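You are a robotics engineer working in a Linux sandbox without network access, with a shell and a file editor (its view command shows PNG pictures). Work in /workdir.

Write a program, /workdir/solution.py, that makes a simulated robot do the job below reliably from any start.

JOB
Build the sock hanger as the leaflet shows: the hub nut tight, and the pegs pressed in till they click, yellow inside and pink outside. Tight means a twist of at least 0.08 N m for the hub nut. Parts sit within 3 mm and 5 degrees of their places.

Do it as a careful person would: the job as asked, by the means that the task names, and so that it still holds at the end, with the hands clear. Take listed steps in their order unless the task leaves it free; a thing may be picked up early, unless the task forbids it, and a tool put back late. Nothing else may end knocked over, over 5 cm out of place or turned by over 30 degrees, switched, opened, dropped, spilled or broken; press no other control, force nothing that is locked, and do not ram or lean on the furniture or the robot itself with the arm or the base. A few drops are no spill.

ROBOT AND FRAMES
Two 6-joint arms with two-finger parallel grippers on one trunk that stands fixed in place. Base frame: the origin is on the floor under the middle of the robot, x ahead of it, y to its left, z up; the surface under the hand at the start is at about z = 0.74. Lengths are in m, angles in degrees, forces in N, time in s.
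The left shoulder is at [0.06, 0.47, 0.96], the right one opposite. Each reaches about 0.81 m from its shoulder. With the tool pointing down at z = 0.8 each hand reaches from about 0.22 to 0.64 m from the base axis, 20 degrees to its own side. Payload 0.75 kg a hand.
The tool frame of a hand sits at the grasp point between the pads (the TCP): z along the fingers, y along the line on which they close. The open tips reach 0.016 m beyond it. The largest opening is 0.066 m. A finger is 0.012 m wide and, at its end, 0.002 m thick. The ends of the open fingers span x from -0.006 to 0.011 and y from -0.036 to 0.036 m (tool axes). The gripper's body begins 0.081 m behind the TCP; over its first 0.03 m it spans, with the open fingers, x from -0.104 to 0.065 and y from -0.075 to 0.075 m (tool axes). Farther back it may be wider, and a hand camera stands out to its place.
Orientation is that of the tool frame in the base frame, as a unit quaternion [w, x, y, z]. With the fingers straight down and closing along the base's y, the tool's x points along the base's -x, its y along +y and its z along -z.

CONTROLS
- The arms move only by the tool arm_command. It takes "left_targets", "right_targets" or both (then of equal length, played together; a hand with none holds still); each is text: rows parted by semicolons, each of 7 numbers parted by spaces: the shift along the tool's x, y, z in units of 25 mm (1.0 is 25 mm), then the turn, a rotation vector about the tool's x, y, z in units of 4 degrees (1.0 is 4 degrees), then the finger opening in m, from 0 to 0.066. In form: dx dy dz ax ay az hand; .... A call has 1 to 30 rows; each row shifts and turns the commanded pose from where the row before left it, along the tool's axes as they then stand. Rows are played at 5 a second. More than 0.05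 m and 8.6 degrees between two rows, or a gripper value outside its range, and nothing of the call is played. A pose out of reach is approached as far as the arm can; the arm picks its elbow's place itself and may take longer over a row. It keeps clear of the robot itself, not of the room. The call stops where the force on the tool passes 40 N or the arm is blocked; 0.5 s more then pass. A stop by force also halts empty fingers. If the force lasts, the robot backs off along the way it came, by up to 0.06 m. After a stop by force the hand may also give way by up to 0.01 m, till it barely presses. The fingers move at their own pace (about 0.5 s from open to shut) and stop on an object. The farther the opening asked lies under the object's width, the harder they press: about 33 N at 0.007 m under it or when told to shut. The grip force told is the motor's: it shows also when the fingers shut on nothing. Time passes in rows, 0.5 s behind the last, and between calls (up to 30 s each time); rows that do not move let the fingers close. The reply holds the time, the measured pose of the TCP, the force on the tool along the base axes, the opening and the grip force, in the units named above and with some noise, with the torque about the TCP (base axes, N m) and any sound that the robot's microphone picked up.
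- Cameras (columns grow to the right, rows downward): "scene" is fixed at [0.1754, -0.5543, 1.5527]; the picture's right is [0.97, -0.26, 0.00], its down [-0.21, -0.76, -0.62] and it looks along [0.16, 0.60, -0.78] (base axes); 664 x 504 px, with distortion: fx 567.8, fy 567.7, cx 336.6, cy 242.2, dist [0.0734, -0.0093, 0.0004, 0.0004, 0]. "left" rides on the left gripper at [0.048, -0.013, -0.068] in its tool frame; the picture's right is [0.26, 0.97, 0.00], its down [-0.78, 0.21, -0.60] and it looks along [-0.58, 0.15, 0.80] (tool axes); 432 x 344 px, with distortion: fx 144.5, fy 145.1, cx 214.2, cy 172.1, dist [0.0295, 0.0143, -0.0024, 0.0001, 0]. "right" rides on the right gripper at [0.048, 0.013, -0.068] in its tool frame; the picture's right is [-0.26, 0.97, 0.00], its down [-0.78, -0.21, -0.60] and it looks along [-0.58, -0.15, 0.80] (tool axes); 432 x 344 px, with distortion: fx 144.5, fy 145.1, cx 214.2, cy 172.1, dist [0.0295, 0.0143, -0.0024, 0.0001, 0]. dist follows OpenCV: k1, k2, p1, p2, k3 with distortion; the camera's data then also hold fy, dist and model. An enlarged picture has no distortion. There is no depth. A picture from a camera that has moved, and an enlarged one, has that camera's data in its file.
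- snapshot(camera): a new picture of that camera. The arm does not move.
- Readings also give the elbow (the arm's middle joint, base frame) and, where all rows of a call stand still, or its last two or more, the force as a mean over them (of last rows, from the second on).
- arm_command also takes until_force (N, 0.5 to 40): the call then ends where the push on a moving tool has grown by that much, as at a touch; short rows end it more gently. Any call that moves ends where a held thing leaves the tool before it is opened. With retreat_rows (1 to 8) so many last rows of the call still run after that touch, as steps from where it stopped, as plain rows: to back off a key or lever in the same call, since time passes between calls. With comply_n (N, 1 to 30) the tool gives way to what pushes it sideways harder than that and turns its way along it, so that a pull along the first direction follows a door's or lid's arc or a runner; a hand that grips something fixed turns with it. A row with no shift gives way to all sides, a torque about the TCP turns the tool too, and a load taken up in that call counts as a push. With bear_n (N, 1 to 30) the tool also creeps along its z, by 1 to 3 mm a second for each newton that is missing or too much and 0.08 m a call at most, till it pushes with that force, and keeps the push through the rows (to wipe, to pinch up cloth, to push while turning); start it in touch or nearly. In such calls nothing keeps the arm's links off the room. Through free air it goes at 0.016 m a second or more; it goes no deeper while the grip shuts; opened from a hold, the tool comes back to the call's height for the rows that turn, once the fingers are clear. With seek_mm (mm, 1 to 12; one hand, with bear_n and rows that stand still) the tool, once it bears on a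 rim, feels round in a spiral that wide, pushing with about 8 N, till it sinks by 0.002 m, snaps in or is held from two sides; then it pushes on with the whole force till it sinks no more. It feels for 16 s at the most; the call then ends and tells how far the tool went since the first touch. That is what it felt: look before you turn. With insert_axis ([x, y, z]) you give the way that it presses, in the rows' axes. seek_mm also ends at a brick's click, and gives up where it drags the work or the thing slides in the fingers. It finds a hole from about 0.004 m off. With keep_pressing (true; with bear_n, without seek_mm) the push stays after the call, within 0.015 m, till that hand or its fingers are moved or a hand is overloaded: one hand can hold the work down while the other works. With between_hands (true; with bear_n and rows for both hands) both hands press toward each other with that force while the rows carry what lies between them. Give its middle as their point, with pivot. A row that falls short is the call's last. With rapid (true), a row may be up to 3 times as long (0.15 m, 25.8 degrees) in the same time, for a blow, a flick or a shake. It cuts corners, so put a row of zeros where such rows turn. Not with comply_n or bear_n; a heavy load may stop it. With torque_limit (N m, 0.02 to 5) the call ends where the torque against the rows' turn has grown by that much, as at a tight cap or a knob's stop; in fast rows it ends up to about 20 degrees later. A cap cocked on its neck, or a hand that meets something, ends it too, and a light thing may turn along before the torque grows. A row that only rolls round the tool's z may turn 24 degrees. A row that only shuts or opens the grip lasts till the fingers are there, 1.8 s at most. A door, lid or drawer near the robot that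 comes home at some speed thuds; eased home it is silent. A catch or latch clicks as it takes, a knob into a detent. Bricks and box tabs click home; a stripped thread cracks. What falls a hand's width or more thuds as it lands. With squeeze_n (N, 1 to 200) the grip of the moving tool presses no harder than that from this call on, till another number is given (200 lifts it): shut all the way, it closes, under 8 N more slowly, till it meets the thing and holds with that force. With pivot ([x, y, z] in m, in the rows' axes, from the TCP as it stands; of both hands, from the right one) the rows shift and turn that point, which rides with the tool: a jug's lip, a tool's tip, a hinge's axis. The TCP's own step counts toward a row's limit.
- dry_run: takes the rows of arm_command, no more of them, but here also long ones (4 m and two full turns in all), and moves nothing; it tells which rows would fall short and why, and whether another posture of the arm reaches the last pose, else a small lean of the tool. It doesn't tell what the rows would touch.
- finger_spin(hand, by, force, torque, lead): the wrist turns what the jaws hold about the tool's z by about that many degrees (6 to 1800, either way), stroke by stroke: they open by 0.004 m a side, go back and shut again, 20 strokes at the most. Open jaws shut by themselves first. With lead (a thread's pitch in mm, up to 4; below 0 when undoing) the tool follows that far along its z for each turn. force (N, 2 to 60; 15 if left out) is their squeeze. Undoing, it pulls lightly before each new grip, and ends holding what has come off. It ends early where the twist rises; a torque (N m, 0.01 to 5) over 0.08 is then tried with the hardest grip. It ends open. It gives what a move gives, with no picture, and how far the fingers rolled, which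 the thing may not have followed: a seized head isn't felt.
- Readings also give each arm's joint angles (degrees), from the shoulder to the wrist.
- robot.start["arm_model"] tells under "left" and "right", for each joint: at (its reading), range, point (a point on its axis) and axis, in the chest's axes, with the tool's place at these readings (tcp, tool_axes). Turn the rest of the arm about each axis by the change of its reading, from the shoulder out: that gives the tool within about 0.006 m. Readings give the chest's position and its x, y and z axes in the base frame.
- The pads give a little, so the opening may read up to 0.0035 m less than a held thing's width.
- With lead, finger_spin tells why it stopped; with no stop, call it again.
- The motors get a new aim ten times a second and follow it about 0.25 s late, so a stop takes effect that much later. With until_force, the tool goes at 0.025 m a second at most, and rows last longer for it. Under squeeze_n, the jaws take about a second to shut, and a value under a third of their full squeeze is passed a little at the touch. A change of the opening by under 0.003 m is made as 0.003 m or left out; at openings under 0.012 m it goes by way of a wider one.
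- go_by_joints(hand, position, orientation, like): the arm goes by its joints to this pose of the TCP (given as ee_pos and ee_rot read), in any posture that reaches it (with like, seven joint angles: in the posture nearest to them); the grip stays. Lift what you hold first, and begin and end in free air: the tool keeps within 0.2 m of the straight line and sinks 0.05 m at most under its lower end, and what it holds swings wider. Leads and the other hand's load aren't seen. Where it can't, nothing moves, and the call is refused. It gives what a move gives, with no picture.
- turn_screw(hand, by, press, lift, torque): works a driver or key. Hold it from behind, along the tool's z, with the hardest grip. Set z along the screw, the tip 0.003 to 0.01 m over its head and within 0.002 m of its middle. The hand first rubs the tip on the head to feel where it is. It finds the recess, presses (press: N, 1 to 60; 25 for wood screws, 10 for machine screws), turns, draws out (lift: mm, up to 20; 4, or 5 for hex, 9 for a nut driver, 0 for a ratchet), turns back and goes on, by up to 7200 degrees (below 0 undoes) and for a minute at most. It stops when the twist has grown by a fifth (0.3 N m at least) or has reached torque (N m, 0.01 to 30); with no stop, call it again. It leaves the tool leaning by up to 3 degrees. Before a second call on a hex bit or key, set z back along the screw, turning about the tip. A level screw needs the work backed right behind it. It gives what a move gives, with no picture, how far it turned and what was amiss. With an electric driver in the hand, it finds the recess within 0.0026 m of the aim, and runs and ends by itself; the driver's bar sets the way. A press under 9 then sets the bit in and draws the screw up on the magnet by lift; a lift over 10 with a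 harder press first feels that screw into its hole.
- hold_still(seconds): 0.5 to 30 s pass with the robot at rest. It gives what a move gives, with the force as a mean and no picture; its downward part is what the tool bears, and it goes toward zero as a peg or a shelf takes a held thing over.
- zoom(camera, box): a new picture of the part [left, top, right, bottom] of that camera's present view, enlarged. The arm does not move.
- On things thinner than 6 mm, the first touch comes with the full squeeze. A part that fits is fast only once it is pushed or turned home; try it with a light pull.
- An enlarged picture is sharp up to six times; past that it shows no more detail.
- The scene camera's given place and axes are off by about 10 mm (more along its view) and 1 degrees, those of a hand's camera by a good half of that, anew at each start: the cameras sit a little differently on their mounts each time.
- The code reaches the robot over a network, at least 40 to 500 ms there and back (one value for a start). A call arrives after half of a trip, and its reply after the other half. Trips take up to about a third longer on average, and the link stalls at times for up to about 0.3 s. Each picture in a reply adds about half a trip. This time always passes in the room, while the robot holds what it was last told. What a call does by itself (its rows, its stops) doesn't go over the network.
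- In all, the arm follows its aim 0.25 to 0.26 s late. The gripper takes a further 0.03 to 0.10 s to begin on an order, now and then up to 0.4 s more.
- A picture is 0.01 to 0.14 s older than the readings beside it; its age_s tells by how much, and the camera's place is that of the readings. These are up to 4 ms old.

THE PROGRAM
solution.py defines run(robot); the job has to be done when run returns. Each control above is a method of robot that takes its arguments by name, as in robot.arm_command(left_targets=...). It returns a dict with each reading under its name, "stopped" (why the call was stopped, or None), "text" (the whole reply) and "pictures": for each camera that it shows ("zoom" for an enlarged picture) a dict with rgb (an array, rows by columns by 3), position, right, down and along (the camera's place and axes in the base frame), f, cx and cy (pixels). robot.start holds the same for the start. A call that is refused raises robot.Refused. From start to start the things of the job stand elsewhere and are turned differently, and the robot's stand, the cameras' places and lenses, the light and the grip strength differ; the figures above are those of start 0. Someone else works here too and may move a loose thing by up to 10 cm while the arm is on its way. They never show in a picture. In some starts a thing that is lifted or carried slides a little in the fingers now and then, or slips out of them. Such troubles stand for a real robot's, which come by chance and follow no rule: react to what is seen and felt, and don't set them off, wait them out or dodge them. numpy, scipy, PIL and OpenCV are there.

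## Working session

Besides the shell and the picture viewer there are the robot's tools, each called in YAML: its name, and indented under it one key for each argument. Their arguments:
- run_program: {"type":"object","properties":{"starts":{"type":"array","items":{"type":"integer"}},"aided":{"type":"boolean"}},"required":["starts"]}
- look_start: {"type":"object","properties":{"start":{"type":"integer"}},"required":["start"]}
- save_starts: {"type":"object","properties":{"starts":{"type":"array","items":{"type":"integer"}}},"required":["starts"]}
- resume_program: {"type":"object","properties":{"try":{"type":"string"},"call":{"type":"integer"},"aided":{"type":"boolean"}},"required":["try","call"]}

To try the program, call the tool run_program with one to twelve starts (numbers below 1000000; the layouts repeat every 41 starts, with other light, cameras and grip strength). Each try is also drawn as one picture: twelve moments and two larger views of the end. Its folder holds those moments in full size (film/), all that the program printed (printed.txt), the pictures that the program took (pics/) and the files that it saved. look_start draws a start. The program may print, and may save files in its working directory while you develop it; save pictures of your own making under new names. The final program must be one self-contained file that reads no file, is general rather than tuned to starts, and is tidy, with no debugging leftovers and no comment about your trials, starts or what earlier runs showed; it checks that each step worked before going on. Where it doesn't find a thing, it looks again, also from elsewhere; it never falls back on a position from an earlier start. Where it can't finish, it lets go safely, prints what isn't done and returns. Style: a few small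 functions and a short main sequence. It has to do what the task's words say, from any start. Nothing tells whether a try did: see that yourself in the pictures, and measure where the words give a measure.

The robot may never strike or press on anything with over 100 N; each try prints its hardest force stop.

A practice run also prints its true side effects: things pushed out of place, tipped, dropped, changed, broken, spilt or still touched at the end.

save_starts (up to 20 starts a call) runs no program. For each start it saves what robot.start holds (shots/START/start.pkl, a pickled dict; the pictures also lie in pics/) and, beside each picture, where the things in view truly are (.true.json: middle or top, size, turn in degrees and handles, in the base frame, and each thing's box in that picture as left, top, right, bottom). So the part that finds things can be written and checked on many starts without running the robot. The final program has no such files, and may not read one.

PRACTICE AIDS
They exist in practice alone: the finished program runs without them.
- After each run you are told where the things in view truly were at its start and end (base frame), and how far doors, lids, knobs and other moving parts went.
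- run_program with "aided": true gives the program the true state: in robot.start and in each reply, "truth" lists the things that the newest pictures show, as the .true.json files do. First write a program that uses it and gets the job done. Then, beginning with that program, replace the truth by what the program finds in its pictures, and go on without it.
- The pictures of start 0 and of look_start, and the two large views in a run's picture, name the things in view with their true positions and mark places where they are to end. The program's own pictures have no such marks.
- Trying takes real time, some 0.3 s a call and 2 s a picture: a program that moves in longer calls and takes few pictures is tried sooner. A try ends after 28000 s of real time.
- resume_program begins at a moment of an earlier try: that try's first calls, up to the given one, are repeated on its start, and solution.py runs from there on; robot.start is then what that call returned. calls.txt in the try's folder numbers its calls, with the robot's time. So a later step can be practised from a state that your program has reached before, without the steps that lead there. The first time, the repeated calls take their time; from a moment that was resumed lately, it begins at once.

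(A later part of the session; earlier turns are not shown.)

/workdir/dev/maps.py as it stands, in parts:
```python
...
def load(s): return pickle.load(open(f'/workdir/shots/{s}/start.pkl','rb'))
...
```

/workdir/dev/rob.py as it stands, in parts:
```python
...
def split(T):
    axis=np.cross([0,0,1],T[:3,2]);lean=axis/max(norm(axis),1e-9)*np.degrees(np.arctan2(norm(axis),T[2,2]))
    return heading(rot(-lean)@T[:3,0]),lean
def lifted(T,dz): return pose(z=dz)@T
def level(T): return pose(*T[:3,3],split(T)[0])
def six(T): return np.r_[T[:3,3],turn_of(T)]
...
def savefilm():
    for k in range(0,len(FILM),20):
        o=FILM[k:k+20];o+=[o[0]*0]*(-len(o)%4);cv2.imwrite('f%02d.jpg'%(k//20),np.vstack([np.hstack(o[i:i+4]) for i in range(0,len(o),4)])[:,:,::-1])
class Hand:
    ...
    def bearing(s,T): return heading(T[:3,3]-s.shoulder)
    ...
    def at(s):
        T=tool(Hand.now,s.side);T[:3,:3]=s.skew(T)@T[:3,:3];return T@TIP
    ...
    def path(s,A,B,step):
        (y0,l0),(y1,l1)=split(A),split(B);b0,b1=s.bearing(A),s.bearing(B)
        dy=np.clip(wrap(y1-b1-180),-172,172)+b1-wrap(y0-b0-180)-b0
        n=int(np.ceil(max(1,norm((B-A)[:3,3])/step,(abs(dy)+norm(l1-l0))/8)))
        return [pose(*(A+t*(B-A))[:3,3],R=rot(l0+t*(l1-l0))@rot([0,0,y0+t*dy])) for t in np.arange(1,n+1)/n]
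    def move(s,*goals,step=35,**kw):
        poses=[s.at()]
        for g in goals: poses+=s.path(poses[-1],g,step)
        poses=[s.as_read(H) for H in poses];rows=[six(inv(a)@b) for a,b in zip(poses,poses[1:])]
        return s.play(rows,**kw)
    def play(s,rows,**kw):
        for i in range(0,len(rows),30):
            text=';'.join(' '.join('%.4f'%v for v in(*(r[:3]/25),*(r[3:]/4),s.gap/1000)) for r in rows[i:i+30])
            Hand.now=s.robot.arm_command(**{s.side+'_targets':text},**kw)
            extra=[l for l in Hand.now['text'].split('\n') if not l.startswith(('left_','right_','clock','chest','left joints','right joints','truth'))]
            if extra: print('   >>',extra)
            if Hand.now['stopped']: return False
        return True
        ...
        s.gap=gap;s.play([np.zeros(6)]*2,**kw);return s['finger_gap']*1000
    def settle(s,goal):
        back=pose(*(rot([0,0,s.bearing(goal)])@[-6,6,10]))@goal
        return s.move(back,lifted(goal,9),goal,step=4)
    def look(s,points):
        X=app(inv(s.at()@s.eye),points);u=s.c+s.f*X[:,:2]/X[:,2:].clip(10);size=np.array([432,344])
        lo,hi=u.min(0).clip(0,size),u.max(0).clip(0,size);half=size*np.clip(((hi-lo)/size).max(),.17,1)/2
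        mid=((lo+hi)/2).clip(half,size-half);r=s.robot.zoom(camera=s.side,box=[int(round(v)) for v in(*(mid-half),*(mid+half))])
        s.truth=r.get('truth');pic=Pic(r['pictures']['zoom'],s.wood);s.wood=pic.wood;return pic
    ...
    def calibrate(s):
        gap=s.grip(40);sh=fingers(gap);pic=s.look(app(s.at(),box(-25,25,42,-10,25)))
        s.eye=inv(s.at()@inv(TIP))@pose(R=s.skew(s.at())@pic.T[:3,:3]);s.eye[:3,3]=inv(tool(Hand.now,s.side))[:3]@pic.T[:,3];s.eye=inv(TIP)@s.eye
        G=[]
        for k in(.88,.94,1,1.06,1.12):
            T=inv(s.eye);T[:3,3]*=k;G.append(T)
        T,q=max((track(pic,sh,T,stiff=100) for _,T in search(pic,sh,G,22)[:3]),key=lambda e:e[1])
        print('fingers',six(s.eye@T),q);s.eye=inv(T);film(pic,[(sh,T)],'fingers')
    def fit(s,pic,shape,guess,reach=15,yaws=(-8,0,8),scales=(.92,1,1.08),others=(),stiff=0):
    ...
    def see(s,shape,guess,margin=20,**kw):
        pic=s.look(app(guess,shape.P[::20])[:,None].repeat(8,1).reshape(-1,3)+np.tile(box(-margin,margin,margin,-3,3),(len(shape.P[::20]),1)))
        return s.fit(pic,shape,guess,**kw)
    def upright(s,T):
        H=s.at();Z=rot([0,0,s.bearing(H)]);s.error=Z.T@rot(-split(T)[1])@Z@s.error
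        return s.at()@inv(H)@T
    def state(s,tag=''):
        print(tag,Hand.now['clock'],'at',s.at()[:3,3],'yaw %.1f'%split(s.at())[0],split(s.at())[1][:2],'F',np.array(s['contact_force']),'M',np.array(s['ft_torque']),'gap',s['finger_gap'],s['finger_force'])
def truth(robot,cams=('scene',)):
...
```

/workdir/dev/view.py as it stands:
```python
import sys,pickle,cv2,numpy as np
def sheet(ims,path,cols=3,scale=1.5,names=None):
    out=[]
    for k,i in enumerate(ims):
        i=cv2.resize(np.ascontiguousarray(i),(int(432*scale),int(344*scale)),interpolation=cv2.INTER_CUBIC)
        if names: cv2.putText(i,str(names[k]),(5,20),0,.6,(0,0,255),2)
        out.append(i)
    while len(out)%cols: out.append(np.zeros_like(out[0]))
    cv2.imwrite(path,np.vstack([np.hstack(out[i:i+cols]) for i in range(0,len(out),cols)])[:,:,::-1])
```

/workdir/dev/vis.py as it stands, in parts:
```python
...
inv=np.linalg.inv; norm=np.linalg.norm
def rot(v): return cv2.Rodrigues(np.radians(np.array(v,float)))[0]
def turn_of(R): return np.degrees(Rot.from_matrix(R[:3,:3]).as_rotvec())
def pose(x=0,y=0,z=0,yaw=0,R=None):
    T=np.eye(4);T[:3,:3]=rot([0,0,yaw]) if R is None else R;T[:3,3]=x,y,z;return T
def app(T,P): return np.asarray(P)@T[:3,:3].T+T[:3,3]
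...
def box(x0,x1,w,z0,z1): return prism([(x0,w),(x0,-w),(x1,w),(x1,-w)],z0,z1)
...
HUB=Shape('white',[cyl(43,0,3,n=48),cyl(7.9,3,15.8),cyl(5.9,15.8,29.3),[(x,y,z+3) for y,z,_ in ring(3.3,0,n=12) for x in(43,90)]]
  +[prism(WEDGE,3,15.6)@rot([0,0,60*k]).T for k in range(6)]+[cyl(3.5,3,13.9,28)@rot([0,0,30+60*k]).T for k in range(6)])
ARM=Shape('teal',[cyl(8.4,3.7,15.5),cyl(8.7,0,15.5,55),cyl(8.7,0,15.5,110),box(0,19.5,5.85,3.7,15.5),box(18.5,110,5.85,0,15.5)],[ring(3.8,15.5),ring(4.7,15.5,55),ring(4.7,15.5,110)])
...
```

run_program:
  starts: [20,16]
  aided: true

```text
start 20: the program ran to its end; ended at 357 s after 201 calls; force stops 0; side effects: none; picture: runs/010_start20/film.png
truly, at the start (base frame, m): hanger hub middle [0.323, 0.008, 0.755], turned -82.0 degrees; hanger arm middle [0.234, 0.406, 0.748], turned -120.0 degrees; hanger arm middle [0.573, 0.177, 0.748], turned -94.0 degrees; hanger arm middle [0.337, 0.46, 0.748], turned -107.0 degrees; hanger arm middle [0.505, 0.29, 0.748], turned -96.0 degrees; hanger arm middle [0.308, 0.141, 0.748], turned -159.0 degrees; hanger arm middle [0.5, 0.473, 0.748], turned 142.0 degrees; yellow hanger peg middle [0.402, -0.176, 0.783], turned 11.0 degrees; pink hanger peg middle [0.419, -0.267, 0.783], turned 11.0 degrees; yellow hanger peg middle [0.304, -0.195, 0.783], turned 11.0 degrees; pink hanger peg middle [0.321, -0.285, 0.783], turned 11.0 degrees; yellow hanger peg middle [0.313, -0.24, 0.783], turned 11.0 degrees; pink hanger peg middle [0.345, -0.14, 0.783], turned 11.0 degrees; yellow hanger peg middle [0.362, -0.231, 0.783], turned 11.0 degrees; pink hanger peg middle [0.37, -0.276, 0.783], turned 11.0 degrees; yellow hanger peg middle [0.296, -0.15, 0.783], turned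 11.0 degrees
truly, at the end (base frame, m): hanger hub middle [0.323, 0.008, 0.755], turned -82.0 degrees; hanger arm middle [0.234, 0.406, 0.748], turned -120.0 degrees; hanger arm middle [0.573, 0.177, 0.748], turned -94.0 degrees; hanger arm middle [0.337, 0.46, 0.748], turned -107.0 degrees; hanger arm middle [0.505, 0.29, 0.748], turned -96.0 degrees; hanger arm middle [0.308, 0.141, 0.748], turned -159.0 degrees; hanger arm middle [0.5, 0.473, 0.748], turned 142.0 degrees; yellow hanger peg middle [0.402, -0.176, 0.783], turned 11.0 degrees; pink hanger peg middle [0.419, -0.267, 0.783], turned 11.0 degrees; yellow hanger peg middle [0.304, -0.195, 0.783], turned 11.0 degrees; pink hanger peg middle [0.321, -0.285, 0.783], turned 11.0 degrees; yellow hanger peg middle [0.313, -0.24, 0.783], turned 11.0 degrees; pink hanger peg middle [0.345, -0.14, 0.783], turned 11.0 degrees; yellow hanger peg middle [0.362, -0.231, 0.783], turned 11.0 degrees; pink hanger peg middle [0.37, -0.276, 0.783], turned 11.0 degrees; yellow hanger peg middle [0.296, -0.15, 0.783], turned 11.0 degrees
   slow mean [ 1.05  0.6  -1.5 ] sd [0.6  0.27 0.64] | after 1s mean [ 1.03  0.5  -1.77] sd [0.6  0.23 0.59]
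  diag1 mean [ 4.21  1.34 -3.98] sd [0.6  0.61 0.43] | after 1s mean [ 3.64  1.02 -4.25] sd [0.53 0.55 0.4 ]
  diag2 mean [ 3.96  0.71 -3.94] sd [0.58 0.41 0.44] | after 1s mean [ 3.49  0.61 -4.08] sd [0.57 0.39 0.47]
  diag4 mean [ 3.94  1.08 -4.37] sd [0.52 0.47 0.46] | after 1s mean [ 3.57  0.93 -4.32] sd [0.53 0.46 0.49]
  over1 mean [ 0.08  0.74 -0.79] sd [0.79 0.29 0.78] | after 1s mean [ 0.1   0.72 -1.31] sd [0.75 0.25 0.79]
  over2 mean [ 0.14  0.27 -1.22] sd [1.02 0.22 1.01] | after 1s mean [ 0.21  0.12 -1.58] sd [0.92 0.24 0.98]
    out mean [ 0.65  0.07 -5.89] sd [0.35 0.66 0.84] | after 1s mean [ 0.84 -0.01 -6.15] sd [0.26 0.68 0.84]
    up1 mean [ 0.   -1.32 -3.19] sd [0.41 1.14 1.21] | after 1s mean [ 0.23 -1.34 -3.74] sd [0.48 1.1  1.21]
   dith mean [ 2.4  -1.69 -7.58] sd [1.23 0.75 0.83] | after 1s mean [ 2.35 -1.67 -7.53] sd [1.21 0.71 0.82]
 dithup mean [-0.81 -1.17 -0.69] sd [0.66 0.39 0.86] | after 1s mean [-0.58 -1.19 -1.12] sd [0.65 0.36 0.79]
   circ mean [-0.5  -1.15 -1.05] sd [0.54 0.34 0.96] | after 1s mean [-0.19 -1.11 -1.64] sd [0.42 0.27 0.82]

start 16: the program ran to its end; ended at 428 s after 201 calls; force stops 0; side effects: none; picture: runs/010_start16/film.png
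truly, at the start (base frame, m): hanger hub middle [0.494, 0.154, 0.755], turned -13.0 degrees; hanger arm middle [0.23, 0.358, 0.748], turned -106.0 degrees; hanger arm middle [0.309, 0.311, 0.748], turned -85.0 degrees; hanger arm middle [0.432, 0.396, 0.748], turned 10.0 degrees; hanger arm middle [0.513, 0.315, 0.748], turned -26.0 degrees; hanger arm middle [0.6, 0.45, 0.748], turned -16.0 degrees; hanger arm middle [0.321, 0.147, 0.748], turned -113.0 degrees; yellow hanger peg middle [0.4, -0.175, 0.783], turned 28.0 degrees; pink hanger peg middle [0.443, -0.256, 0.783], turned 28.0 degrees; yellow hanger peg middle [0.312, -0.222, 0.783], turned 28.0 degrees; pink hanger peg middle [0.355, -0.303, 0.783], turned 28.0 degrees; yellow hanger peg middle [0.333, -0.263, 0.783], turned 28.0 degrees; pink hanger peg middle [0.334, -0.158, 0.783], turned 28.0 degrees; yellow hanger peg middle [0.378, -0.239, 0.783], turned 28.0 degrees; pink hanger peg middle [0.399, -0.28, 0.783], turned 28.0 degrees; yellow hanger peg middle [0.29, -0.181, 0.783], turned 28.0 degrees
truly, at the end (base frame, m): hanger hub middle [0.494, 0.154, 0.755], turned -13.0 degrees; hanger arm middle [0.23, 0.358, 0.748], turned -106.0 degrees; hanger arm middle [0.309, 0.311, 0.748], turned -85.0 degrees; hanger arm middle [0.432, 0.396, 0.748], turned 10.0 degrees; hanger arm middle [0.513, 0.315, 0.748], turned -26.0 degrees; hanger arm middle [0.6, 0.45, 0.748], turned -16.0 degrees; hanger arm middle [0.321, 0.147, 0.748], turned -113.0 degrees; yellow hanger peg middle [0.4, -0.175, 0.783], turned 28.0 degrees; pink hanger peg middle [0.443, -0.256, 0.783], turned 28.0 degrees; yellow hanger peg middle [0.312, -0.222, 0.783], turned 28.0 degrees; pink hanger peg middle [0.355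, -0.303, 0.783], turned 28.0 degrees; yellow hanger peg middle [0.333, -0.263, 0.783], turned 28.0 degrees; pink hanger peg middle [0.334, -0.158, 0.783], turned 28.0 degrees; yellow hanger peg middle [0.378, -0.239, 0.783], turned 28.0 degrees; pink hanger peg middle [0.399, -0.28, 0.783], turned 28.0 degrees; yellow hanger peg middle [0.29, -0.181, 0.783], turned 28.0 degrees
   slow mean [-3.98 -1.    0.6 ] sd [0.53 0.46 0.75] | after 1s mean [-4.07 -1.1   0.33] sd [0.48 0.45 0.74]
  diag1 mean [-0.85 -0.56 -1.71] sd [0.32 0.82 0.52] | after 1s mean [-1.5  -0.96 -1.7 ] sd [0.46 0.72 0.48]
  diag2 mean [-0.72 -0.44 -1.9 ] sd [0.3  0.24 0.74] | after 1s mean [-1.31 -0.56 -2.  ] sd [0.4  0.23 0.73]
  diag4 mean [-0.89 -0.54 -1.7 ] sd [0.31 0.26 0.25] | after 1s mean [-1.43 -0.75 -1.73] sd [0.33 0.25 0.27]
  over1 mean [-4.14 -1.47  1.36] sd [0.75 0.36 0.8 ] | after 1s mean [-4.31 -1.55  0.74] sd [0.8  0.32 0.76]
  over2 mean [-5.01 -1.28  1.6 ] sd [0.83 0.6  0.67] | after 1s mean [-4.95 -1.35  1.09] sd [0.78 0.55 0.57]
    out mean [-4.72 -0.82 -3.55] sd [0.43 0.54 0.85] | after 1s mean [-4.3  -0.89 -4.05] sd [0.47 0.52 0.94]
    up1 mean [-4.45 -2.23 -1.09] sd [0.88 1.22 1.61] | after 1s mean [-4.39 -2.26 -1.36] sd [0.77 1.19 1.58]
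   dith mean [-2.93 -2.16 -5.5 ] sd [0.72 0.68 0.59] | after 1s mean [-2.99 -2.18 -5.43] sd [0.71 0.67 0.6 ]
 dithup mean [-5.91 -2.6   1.79] sd [0.34 0.73 0.6 ] | after 1s mean [-5.71 -2.6   1.16] sd [0.27 0.71 0.48]
   circ mean [-5.73 -2.46  1.92] sd [0.62 0.47 1.04] | after 1s mean [-5.57 -2.44  1.29] sd [0.67 0.4  0.93]
```

```bash
cd /workdir; cat > dev/e6.py <<'E'
def run(robot):
    L=Hand(robot,'left');R=Hand(robot,'right');R.move(pose(300,-450,1000,180))
    rng=np.random.default_rng(0)
    def line(a,b,n): return [np.array(a)+(np.array(b)-np.array(a))*t for t in np.arange(1,n+1)/n]
    Z=[0,0,0]
    for L,G in ((L,pose(430,330,775,160)),(R,pose(560,-420,800,186))):
      L.move(lifted(G,100),G);L.move(G)
      S={
       'slow':line(Z,[6,6,10],3)+line([6,6,10],[0,0,9],3)+line([0,0,9],Z,3),
       'o5':[[-5,8,20]]*2+line([-5,8,20],Z,5),
       'o10':[[-5,8,20]]*2+line([-5,8,20],Z,10),
       'o3':[[-5,8,20]]*2+line([-5,8,20],Z,3),
       'oe':[[-6,9,20]]*2+[np.array([-6,9,20])*k for k in(.7,.45,.27,.15,.08,.03,0)],
       'ov':[[-8,9,22]]*2+line([-8,9,22],[0,0,6],4)+line([0,0,6],Z,2),
       'i6':[[8,8,18]]*2+line([8,8,18],Z,6),
      }
      for name,P in S.items():
        E=[];c=np.zeros(3);D=[]
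        for i in range(8):
            cn=rng.normal(0,1,3)*(i<7)
            pts=np.array([c+[0,0,-4*(i>0)]]+[np.array(p)+cn for p in P]+[cn]*2);c=cn
            L.play([np.r_[d*[1,-1,-1],0,0,0] for d in np.diff(pts,axis=0)])
            e=six(inv(G)@L.at())[:3]-c;L.play([np.r_[0,0,2,0,0,0]]*2);e2=six(inv(G)@L.at())[:3]-c
            if i: E.append(e);D.append(e2-e)
        L.play([np.r_[0,0,-4,0,0,0]])
        print('%7s'%name,'mean',np.mean(E,0),'sd',np.std(E,0),'| descent',np.mean(D,0),'sd',np.std(D,0))
      L.move(lifted(G,200))
E
cat dev/vis.py dev/rob.py dev/e6.py > solution.py
```

```text
(no output)
```

run_program:
  starts: [20,4]
  aided: true

```text
start 20: the program ran to its end; ended at 427 s after 245 calls; force stops 0; side effects: none; picture: runs/011_start20/film.png
truly, at the start (base frame, m): hanger hub middle [0.323, 0.008, 0.755], turned -82.0 degrees; hanger arm middle [0.234, 0.406, 0.748], turned -120.0 degrees; hanger arm middle [0.573, 0.177, 0.748], turned -94.0 degrees; hanger arm middle [0.337, 0.46, 0.748], turned -107.0 degrees; hanger arm middle [0.505, 0.29, 0.748], turned -96.0 degrees; hanger arm middle [0.308, 0.141, 0.748], turned -159.0 degrees; hanger arm middle [0.5, 0.473, 0.748], turned 142.0 degrees; yellow hanger peg middle [0.402, -0.176, 0.783], turned 11.0 degrees; pink hanger peg middle [0.419, -0.267, 0.783], turned 11.0 degrees; yellow hanger peg middle [0.304, -0.195, 0.783], turned 11.0 degrees; pink hanger peg middle [0.321, -0.285, 0.783], turned 11.0 degrees; yellow hanger peg middle [0.313, -0.24, 0.783], turned 11.0 degrees; pink hanger peg middle [0.345, -0.14, 0.783], turned 11.0 degrees; yellow hanger peg middle [0.362, -0.231, 0.783], turned 11.0 degrees; pink hanger peg middle [0.37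, -0.276, 0.783], turned 11.0 degrees; yellow hanger peg middle [0.296, -0.15, 0.783], turned 11.0 degrees
truly, at the end (base frame, m): hanger hub middle [0.323, 0.008, 0.755], turned -82.0 degrees; hanger arm middle [0.234, 0.406, 0.748], turned -120.0 degrees; hanger arm middle [0.573, 0.177, 0.748], turned -94.0 degrees; hanger arm middle [0.337, 0.46, 0.748], turned -107.0 degrees; hanger arm middle [0.505, 0.29, 0.748], turned -96.0 degrees; hanger arm middle [0.308, 0.141, 0.748], turned -159.0 degrees; hanger arm middle [0.5, 0.473, 0.748], turned 142.0 degrees; yellow hanger peg middle [0.402, -0.176, 0.783], turned 11.0 degrees; pink hanger peg middle [0.419, -0.267, 0.783], turned 11.0 degrees; yellow hanger peg middle [0.304, -0.195, 0.783], turned 11.0 degrees; pink hanger peg middle [0.321, -0.285, 0.783], turned 11.0 degrees; yellow hanger peg middle [0.313, -0.24, 0.783], turned 11.0 degrees; pink hanger peg middle [0.345, -0.14, 0.783], turned 11.0 degrees; yellow hanger peg middle [0.362, -0.231, 0.783], turned 11.0 degrees; pink hanger peg middle [0.37, -0.276, 0.783], turned 11.0 degrees; yellow hanger peg middle [0.296, -0.15, 0.783], turned 11.0 degrees
   slow mean [ 4.22  1.18 -3.19] sd [0.36 0.45 0.27] | descent [-0.73 -0.09 -3.49] sd [0.41 0.19 0.6 ]
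     o5 mean [-0.73  1.17 -0.77] sd [0.2  0.25 0.36] | descent [ 0.31 -0.19 -3.86] sd [0.48 0.19 0.51]
    o10 mean [-0.75  1.64 -1.22] sd [0.3  0.33 0.31] | descent [-0.3  -0.18 -3.53] sd [0.22 0.15 0.45]
     o3 mean [ 0.1   0.48 -1.36] sd [0.76 0.52 0.5 ] | descent [-0.07 -0.06 -3.89] sd [0.28 0.19 0.35]
     oe mean [ 0.41  1.3  -1.49] sd [0.52 0.45 0.28] | descent [-0.02 -0.23 -3.98] sd [0.33 0.24 0.57]
     ov mean [ 0.59  1.81 -1.77] sd [0.3  0.59 0.42] | descent [-0.31 -0.05 -3.99] sd [0.41 0.11 0.75]
     i6 mean [ 6.76  3.79 -4.37] sd [0.35 0.44 0.36] | descent [-0.8  -0.09 -3.55] sd [0.36 0.11 0.1 ]
   slow mean [ 3.99  1.06 -4.84] sd [0.76 0.53 0.74] | descent [-0.76 -0.1  -3.41] sd [0.51 0.22 0.82]
     o5 mean [ 1.81  1.35 -5.73] sd [1.04 0.43 1.75] | descent [-0.71 -0.16 -1.22] sd [0.64 0.27 1.08]
    o10 mean [ 1.44  1.59 -4.88] sd [0.75 0.38 1.81] | descent [-0.49 -0.21 -1.97] sd [0.5  0.38 1.35]
     o3 mean [ 2.17  1.7  -5.84] sd [1.09 0.28 2.16] | descent [-0.83 -0.39 -1.36] sd [0.68 0.44 1.11]
     oe mean [ 2.99  1.7  -7.64] sd [0.64 0.37 1.97] | descent [-0.71 -0.12 -1.28] sd [0.41 0.14 0.85]
     ov mean [ 3.24  2.66 -8.32] sd [0.74 0.68 2.44] | descent [-0.82 -0.1  -1.25] sd [0.47 0.13 0.84]
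     i6 mean [ 7.65  4.4  -6.94] sd [0.38 0.52 0.35] | descent [-1.01 -0.16 -3.35] sd [0.59 0.2  0.79]

start 4: the program ran to its end; ended at 469 s after 245 calls; force stops 0; side effects: none; picture: runs/011_start4/film.png
truly, at the start (base frame, m): hanger hub middle [0.341, -0.03, 0.755], turned -156.0 degrees; hanger arm middle [0.407, 0.246, 0.748], turned -26.0 degrees; hanger arm middle [0.31, 0.243, 0.748], turned -99.0 degrees; hanger arm middle [0.328, 0.15, 0.748], turned -3.0 degrees; hanger arm middle [0.5, 0.081, 0.748], turned 140.0 degrees; hanger arm middle [0.397, 0.405, 0.748], turned -61.0 degrees; hanger arm middle [0.612, 0.429, 0.748], turned 86.0 degrees; yellow hanger peg middle [0.415, -0.219, 0.783], turned 26.0 degrees; pink hanger peg middle [0.456, -0.301, 0.783], turned 26.0 degrees; yellow hanger peg middle [0.325, -0.263, 0.783], turned 26.0 degrees; pink hanger peg middle [0.366, -0.346, 0.783], turned 26.0 degrees; yellow hanger peg middle [0.346, -0.304, 0.783], turned 26.0 degrees; pink hanger peg middle [0.35, -0.2, 0.783], turned 26.0 degrees; yellow hanger peg middle [0.391, -0.282, 0.783], turned 26.0 degrees; pink hanger peg middle [0.411, -0.323, 0.783], turned 26.0 degrees; yellow hanger peg middle [0.305, -0.222, 0.783], turned 26.0 degrees
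truly, at the end (base frame, m): hanger hub middle [0.341, -0.03, 0.755], turned -156.0 degrees; hanger arm middle [0.462, 0.273, 0.748], turned -34.0 degrees; hanger arm middle [0.31, 0.243, 0.748], turned -99.0 degrees; hanger arm middle [0.328, 0.15, 0.748], turned -3.0 degrees; hanger arm middle [0.5, 0.081, 0.748], turned 140.0 degrees; hanger arm middle [0.397, 0.405, 0.748], turned -61.0 degrees; hanger arm middle [0.612, 0.429, 0.748], turned 86.0 degrees; yellow hanger peg middle [0.415, -0.219, 0.783], turned 26.0 degrees; pink hanger peg middle [0.456, -0.301, 0.783], turned 26.0 degrees; yellow hanger peg middle [0.325, -0.263, 0.783], turned 26.0 degrees; pink hanger peg middle [0.366, -0.346, 0.783], turned 26.0 degrees; yellow hanger peg middle [0.346, -0.304, 0.783], turned 26.0 degrees; pink hanger peg middle [0.35, -0.2, 0.783], turned 26.0 degrees; yellow hanger peg middle [0.391, -0.282, 0.783], turned 26.0 degrees; pink hanger peg middle [0.411, -0.323, 0.783], turned 26.0 degrees; yellow hanger peg middle [0.305, -0.222, 0.783], turned 26.0 degrees
   slow mean [ 5.24  3.77 -2.82] sd [0.35 0.46 0.77] | descent [-0.82 -0.16 -3.49] sd [0.38 0.22 0.74]
     o5 mean [ 0.01  3.7  -0.83] sd [0.88 0.79 0.64] | descent [ 0.31 -0.46 -3.58] sd [0.24 0.24 0.63]
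    o10 mean [-0.26  3.56 -0.44] sd [0.36 0.56 0.44] | descent [ 0.44 -0.31 -3.49] sd [0.23 0.4  0.39]
     o3 mean [ 0.56  3.35 -1.16] sd [0.73 0.91 0.81] | descent [ 0.15 -0.39 -3.86] sd [0.3  0.24 0.71]
     oe mean [ 0.89  3.42 -1.3 ] sd [0.7  0.35 0.46] | descent [ 0.37 -0.36 -3.97] sd [0.46 0.3  0.34]
     ov mean [ 1.34  3.99 -1.28] sd [0.35 0.54 0.67] | descent [ 0.05 -0.03 -3.87] sd [0.34 0.12 0.87]
     i6 mean [ 8.64  6.33 -4.16] sd [0.98 0.61 0.52] | descent [-1.06 -0.28 -3.21] sd [0.46 0.21 0.7 ]
   slow mean [ 2.23 -0.46 -4.  ] sd [0.73 0.83 0.64] | descent [-1.08 -0.07 -3.22] sd [0.55 0.19 0.65]
     o5 mean [ 1.17  1.1  -6.63] sd [1.17 0.41 1.46] | descent [-0.74 -0.16 -1.06] sd [0.6  0.2  0.98]
    o10 mean [ 0.76  0.52 -5.06] sd [0.89 0.7  2.45] | descent [-0.03 -0.29 -2.51] sd [0.52 0.26 1.14]
     o3 mean [ 2.12  0.24 -6.75] sd [0.88 0.63 1.51] | descent [-0.89 -0.2  -0.63] sd [0.28 0.21 0.7 ]
     oe mean [ 2.14  0.58 -7.74] sd [0.9  0.38 2.47] | descent [-0.94 -0.15 -1.32] sd [0.27 0.2  1.01]
     ov mean [ 2.73  2.16 -9.15] sd [0.99 0.31 2.81] | descent [-0.66 -0.24 -1.24] sd [0.72 0.19 1.08]
     i6 mean [ 6.77  3.19 -6.72] sd [0.66 0.93 0.67] | descent [-1.24 -0.29 -3.37] sd [0.35 0.28 0.62]
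```

```bash
cd /workdir; python - <<'E'
s=open('dev/rob.py').read()
a=s.index("    def settle(s,goal):");b=s.index("    def look(s,points):")
s=s[:a]+'''    def land(s,goal,tol=.7,tries=6,rise=16):
        side=pose(*(rot([0,0,s.bearing(goal)])@[3,7,rise+2]))
        for i in range(tries):
            aim=goal.copy()
            if i>1: aim[:3,3]+=.35*miss
            s.move(side@aim,lifted(aim,rise),aim,step=4);miss=(s.at()-goal)[:3,3]
            if norm(miss*[1,1,.5])<tol: break
        print('   land',i+1,miss)
'''+s[b:]
open('dev/rob.py','w').write(s)
E
cat > dev/sk.py <<'E'
def fine(h,pic,shape,guess,**kw): return h.fit(pic,shape,guess,**{**dict(reach=0,yaws=[0],scales=[1]),**kw})
def pick(h,shape,guess,grip,opening,width,stiff=5,others=()):
    h.gap=opening;h.move(pose(*h.at()[:2,3],max(h.at()[2,3],850),R=h.at()[:3,:3]),pose(*(guess@grip)[:2,3],850,R=(guess@grip)[:3,:3]),lifted(guess@grip,45))
    T,q=h.see(shape,guess,reach=22,stiff=stiff,others=others);print(' seen',six(inv(guess)@T),'%.2f'%q)
    if q<.6: return False
    T=level(T);h.land(lifted(T@grip,22),tries=1);T2,q=h.see(shape,T,margin=10,reach=8,yaws=[0],scales=[1],stiff=stiff,others=others);print(' seen',six(inv(T)@T2),'%.2f'%q)
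    if q<.6: return False
    T=level(T2);h.land(lifted(T@grip,22),tol=1.5,tries=3);h.move(T@grip,step=6);print(' at',six(inv(T@grip)@h.at()))
    g=h.grip(0);h.state(' gripped');h.held=shape,inv(h.at())@T;h.move(lifted(h.at(),40),step=8);h.state(' lifted')
    T,q=h.see(shape,h.at()@h.held[1],margin=8,reach=6,yaws=[0],scales=[1]);h.held=shape,inv(h.at())@T;print(' in hand',six(grip@h.held[1]),'%.2f'%q)
    return abs(g-width)<4
def both(h,hub,seat,reach=0):
    pic=h.look(app(hub@seat,box(-60,110,45,0,15)))
    T,q=fine(h,pic,ARM,h.at()@h.held[1]);h.held=ARM,inv(h.at())@T
    hub,q2=fine(h,pic,HUB,hub,reach=reach);e=six(inv(hub@seat)@T);print('  rel',e,'%.2f %.2f'%(q,q2),'held',six(pose(yaw=180)@h.held[1]))
    return hub,e
def seat_arm(h,hub,k):
    seat=pose(yaw=30+60*k)@pose(28)
    h.move(lifted(hub@seat@inv(h.held[1]),55),lifted(hub@seat@inv(h.held[1]),30))
    hub,e=both(h,hub,seat,12);hub=h.upright(hub)
    h.land(lifted(hub@seat,20)@inv(h.held[1]),tries=1);hub,e=both(h,hub,seat)
    for i in range(4):
        h.land(lifted(hub@seat,14)@inv(h.held[1]));hub,e=both(h,hub,seat)
        if norm(e[:2])<.9: break
    h.move(lifted(h.at(),-e[2]+4),step=2.5);h.state(' down');hub,e=both(h,hub,seat)
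    h.move(lifted(h.at(),-e[2]-1),step=2.5);h.state(' down');hub,e=both(h,hub,seat)
    h.grip(26);h.held=None;h.move(lifted(h.at(),40),step=8)
    pic=h.look(app(hub@seat,box(-70,120,45,0,15)))
    T,q=fine(h,pic,ARM,hub@seat,reach=5);hub,q2=fine(h,pic,HUB,hub,reach=5,others=[(ARM,T)]);print('FINAL',six(inv(hub@seat)@T),q,q2)
    W=[t for t in h.truth if 'hub' in t['name'] or ('arm' in t['name'] and norm(np.array(t['centre'][:2])*1000-hub[:2,3])<100)];print([(t['centre'],t['yaw']) for t in W])
    return hub
E
cat > dev/e7.py <<'E'
def run(robot):
    try: main(robot)
    finally: savefilm()
def main(robot):
    L=Hand(robot,'left');R=Hand(robot,'right')
    R.move(pose(300,-450,1000,180));L.move(pose(330,300,950,180));L.calibrate();L.grip(66)
    W=truth(robot,('scene','left'));hub=W['hub'][0]
    L.move(pose(*hub[:2,3],800,L.bearing(hub)+180)@pose(-20))
    T,q=L.see(HUB,hub,reach=25);hub=L.upright(T);print('hub',six(hub),q,turn_of(L.error))
    grip=pose(0,0,19,L.bearing(hub)+180-split(hub)[0]);pick(L,HUB,hub,grip,26,12,stiff=0)
    site=pose(420,40,hub[2,3],0);L.move(lifted(site,30)@inv(L.held[1]),lifted(site,-2)@inv(L.held[1]),step=10);L.state('put');L.grip(30);L.held=None;L.move(lifted(L.at(),40))
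    hub,q=L.see(HUB,site);print('hub',six(hub),q);L.move(lifted(L.at(),60))
    site=hub
    for k in (2,1,3,0,4,5):
        for t in range(3):
            L.move(pose(380,300,950,180));W=truth(robot,('scene','left'))
            arms=sorted([T for T in W['arm'] if abs(norm(app(T,[55,0,0])[:2]-hub[:2,3])-83)>10],key=lambda T:norm(T[:2,3]-hub[:2,3]))
            if pick(L,ARM,arms[0],pose(38,0,3,180),30,12): break
        hub=seat_arm(L,hub,k)
E
cat dev/vis.py dev/rob.py dev/sk.py dev/e7.py > solution.py
```

```text
(no output)
```

look_start:
  start: 20

```text
clock: 0.0
left_ee_pos: [0.3334, 0.1162, 1.0413]
left_ee_rot: [-0.007, 0.003, 1.0, 0.008]
left_contact_force: [0.2, 0.7, 0.3]
left_ft_torque: [0.01, 0.0, 0.01]
left_finger_gap: 0.0661
left_finger_force: 0.0
left_joint angles: [52.2, 18.6, 0.0, 68.4, 0.1, 94.3, 51.9]
left_elbow: [0.1531, 0.3501, 1.2249]
right_ee_pos: [0.3145, -0.1621, 1.0565]
right_ee_rot: [-0.007, -0.001, 1.0, -0.008]
right_contact_force: [-0.5, -0.3, -0.3]
right_ft_torque: [0.02, 0.0, -0.03]
right_finger_gap: 0.0661
right_finger_force: 0.1
right_joint angles: [50.4, 8.6, 0.0, 79.7, 0.0, 92.9, 50.2]
right_elbow: [0.1258, -0.3901, 1.2478]
chest position: [-0.0, 0.0001, 0.9601]
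chest axes: [[1.0, 0.0, 0.0], [0.0, 1.0, 0.0], [0.0, 0.0, 1.0]]
pictures: runs/012_start20/pics/000_scene.png, runs/012_start20/pics/000_right.png, runs/012_start20/pics/000_left.png
```

View /workdir/runs/012_start20/pics/000_scene.png

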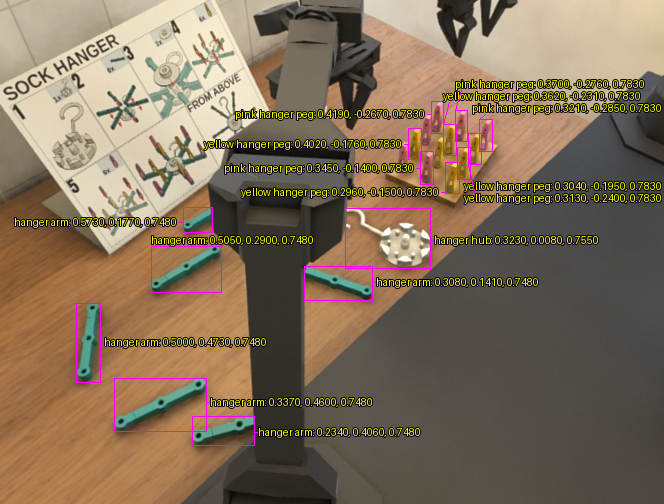

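```bash
cd /workdir; cat dev/maps.py | head -40; python - <<'E'
import sys,pickle; sys.path.insert(0,'dev')
from view import *
s=pickle.load(open('shots/20/start.pkl','rb'))['pictures'];sheet([s['left']['rgb'],s['right']['rgb']],'dev/a.png',2,1.3)
E
```

```text
exec(open('/workdir/dev/trk.py').read())
import json,glob
def load(s): return pickle.load(open(f'/workdir/shots/{s}/start.pkl','rb'))
res=.003
xs=np.arange(.85,.12,-res);ys=np.arange(.66,-.56,-res)
def ortho(p,z=.745):
    Y,X=np.meshgrid(ys,xs);P=np.c_[X.ravel(),Y.ravel(),np.full(X.size,z)];C=app(inv(camT(p)),P)
    x,y=C[:,0]/C[:,2],C[:,1]/C[:,2];r=x*x+y*y;k=p['dist'];d=1+k[0]*r+k[1]*r*r
    u=(p['cx']+p['f']*x*d).reshape(X.shape).astype(np.float32);v=(p['cy']+p['f']*y*d).reshape(X.shape).astype(np.float32)
    return cv2.remap(p['rgb'],u,v,cv2.INTER_LINEAR)
def px(x,y): return (int((ys[0]-y)/res),int((xs[0]-x)/res))
ims=[]
for s in range(40):
    d=load(s);im=ortho(d['pictures']['scene'])
    T={}
    for f in glob.glob(f'/workdir/shots/{s}/pics/*.true.json'):
        for t in json.load(open(f))['things']: T[(t['name'],tuple(t['centre']))]=t
    for t in T.values():
        c=np.array(t['centre']);R=rotz(t['yaw'])
        if 'hub' in t['name']: c=c-R[:,1]*.0475;cv2.circle(im,px(*c[:2]),int(.147/res),(255,255,0),1);cv2.circle(im,px(*c[:2]),int(.043/res),(255,255,0),1)
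        elif 'arm' in t['name']: cv2.line(im,px(*(c-R[:,0]*.06)[:2]),px(*(c+R[:,0]*.06)[:2]),(0,255,255),1)
        else: cv2.circle(im,px(*c[:2]),2,(255,0,255),-1)
    for y in(.47,-.47): cv2.circle(im,px(.06,y),int(.6/res),(0,255,0),1)
    cv2.putText(im,str(s),(5,22),0,.8,(255,0,0),2);ims.append(im)
for k in range(2): cv2.imwrite(f'/workdir/dev/m{k}.png',np.vstack([np.hstack(ims[20*k+i:20*k+i+4]) for i in range(0,20,4)])[:,:,::-1])
```

View /workdir/dev/a.png

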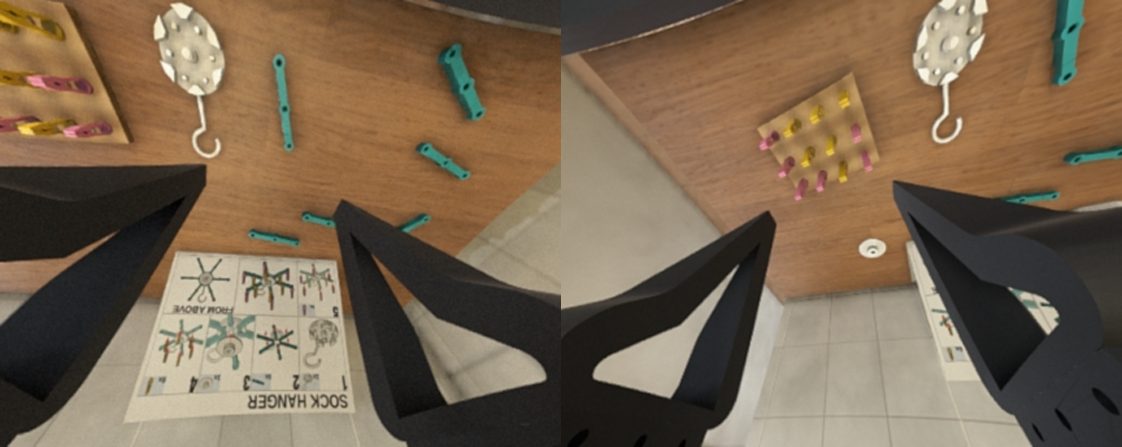

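```bash
cd /workdir; sed -i 's/site=pose(420,40,hub\[2,3\],0)/site=pose(415,75,hub[2,3],split(hub)[0])/; s/for k in (2,1,3,0,4,5)/for k in (5,4,3,2,1,0)/' dev/e7.py; cat dev/vis.py dev/rob.py dev/sk.py dev/e7.py > solution.py
```

```text
(no output)
```

run_program:
  starts: [0]
  aided: true

```text
start 0: the program ran to its end; ended at 598 s after 321 calls; force stops 0; side effects: none; picture: runs/013_start0/film.png
truly, at the start (base frame, m): hanger hub middle [0.399, -0.007, 0.755], turned -135.0 degrees; hanger arm middle [0.194, 0.218, 0.748], turned -106.0 degrees; hanger arm middle [0.273, 0.178, 0.748], turned -109.0 degrees; hanger arm middle [0.382, 0.314, 0.748], turned 51.0 degrees; hanger arm middle [0.5, 0.187, 0.748], turned 89.0 degrees; hanger arm middle [0.502, 0.341, 0.748], turned 91.0 degrees; hanger arm middle [0.386, 0.158, 0.748], turned -2.0 degrees; yellow hanger peg middle [0.373, -0.193, 0.783], turned 34.0 degrees; pink hanger peg middle [0.425, -0.269, 0.783], turned 34.0 degrees; yellow hanger peg middle [0.29, -0.249, 0.783], turned 34.0 degrees; pink hanger peg middle [0.342, -0.325, 0.783], turned 34.0 degrees; yellow hanger peg middle [0.316, -0.287, 0.783], turned 34.0 degrees; pink hanger peg middle [0.306, -0.183, 0.783], turned 34.0 degrees; yellow hanger peg middle [0.357, -0.259, 0.783], turned 34.0 degrees; pink hanger peg middle [0.383, -0.297, 0.783], turned 34.0 degrees; yellow hanger peg middle [0.264, -0.211, 0.783], turned 34.0 degrees
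truly, at the end (base frame, m): hanger hub middle [0.44, 0.037, 0.755], turned -144.0 degrees; hanger arm middle [0.194, 0.218, 0.748], turned -106.0 degrees; hanger arm middle [0.338, 0.11, 0.748], turned 154.0 degrees; hanger arm middle [0.406, 0.158, 0.748], turned 94.0 degrees; hanger arm middle [0.432, -0.006, 0.748], turned -73.0 degrees; hanger arm middle [0.479, 0.124, 0.748], turned 36.0 degrees; hanger arm middle [0.352, 0.019, 0.748], turned -134.0 degrees; yellow hanger peg middle [0.373, -0.193, 0.783], turned 34.0 degrees; pink hanger peg middle [0.425, -0.269, 0.783], turned 34.0 degrees; yellow hanger peg middle [0.29, -0.249, 0.783], turned 34.0 degrees; pink hanger peg middle [0.342, -0.325, 0.783], turned 34.0 degrees; yellow hanger peg middle [0.316, -0.287, 0.783], turned 34.0 degrees; pink hanger peg middle [0.306, -0.183, 0.783], turned 34.0 degrees; yellow hanger peg middle [0.357, -0.259, 0.783], turned 34.0 degrees; pink hanger peg middle [0.383, -0.297, 0.783], turned 34.0 degrees; yellow hanger peg middle [0.264, -0.211, 0.783], turned 34.0 degrees
)', 'stops so far: 2']
   >> ['left hand out of reach, approached as far as the arm can: row 1 (row 1: the arm is stretched; short by 0.004 m and 2.0 degrees)', 'stops so far: 2']
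   >> ['left hand out of reach, approached as far as the arm can: row 1 (row 1: the arm is stretched; short by 0.005 m and 1.0 degrees)', 'stops so far: 2']
   land 6 [-0.48 10.45 18.74]
  rel [-2.99  6.54 32.49 -2.98 -4.01 -0.29] 0.28 0.87 held [-35.32  -6.74 -66.52   3.4   -6.04   5.53]
   >> ['left hand out of reach, approached as far as the arm can: row 1 (row 1: joint 2 at its end (1 is at the shoulder); short by 0.003 m and 1.0 degrees)', 'stops so far: 2']
   >> ['left hand out of reach, approached as far as the arm can: row 1 (row 1: joint 2 at its end (1 is at the shoulder); short by 0.003 m and 1.0 degrees)', 'stops so far: 2']
   >> ['left hand out of reach, approached as far as the arm can: row 1 (row 1: joint 2 at its end (1 is at the shoulder); short by 0.004 m and 1.0 degrees)', 'stops so far: 2']
   >> ['left hand out of reach, approached as far as the arm can: row 1 (row 1: joint 2 at its end (1 is at the shoulder); short by 0.004 m and 1.0 degrees)', 'stops so far: 2']
   >> ['left hand out of reach, approached as far as the arm can: row 1 (row 1: joint 2 at its end (1 is at the shoulder); short by 0.005 m and 1.0 degrees)', 'stops so far: 2']
   >> ['left hand out of reach, approached as far as the arm can: row 1 (row 1: joint 2 at its end (1 is at the shoulder); short by 0.005 m and 1.0 degrees)', 'stops so far: 2']
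   land 6 [-1.74 13.36 30.33]
  rel [-3.24  7.23 41.1  -3.42 -4.54 -7.11] 0.19 0.83 held [-36.72  -7.39 -65.05   2.63  -6.11  -0.87]
   >> ['stops so far: 2']
 down 590.7 at [485.56  65.75 804.39] yaw 148.7 [-4.74  4.55] F [ 1.3 -1.7  1.9] M [0.01 0.06 0.06] gap 0.0 26.1
  rel [ -2.52   6.01  11.55  -6.07  -4.67 -10.09] 0.18 0.82 held [-37.31  -9.73 -62.92   1.08  -6.76  -4.65]
   >> ['stops so far: 2']
 down 593.4 at [485.48  66.21 791.29] yaw 148.7 [-4.88  4.47] F [ 1.5 -0.5  1.7] M [0.01 0.07 0.07] gap 0.0 25.6
  rel [  0.45   3.35   4.3  -10.35 -11.31  -8.15] 0.24 0.83 held [-34.29 -12.65 -58.18  -2.86 -13.73  -3.38]
   >> ['stops so far: 2']
   >> ['stops so far: 2']
FINAL [  2.8  -10.8    1.76  -6.78  -0.79  -0.21] 0.24305555555555555 0.8651252408477842
[([0.44, 0.037, 0.755], -144.0), ([0.338, 0.11, 0.748], 154.0), ([0.406, 0.158, 0.748], 94.0), ([0.432, -0.006, 0.748], -73.0), ([0.479, 0.124, 0.748], 36.0), ([0.352, 0.019, 0.748], -134.0)]
```

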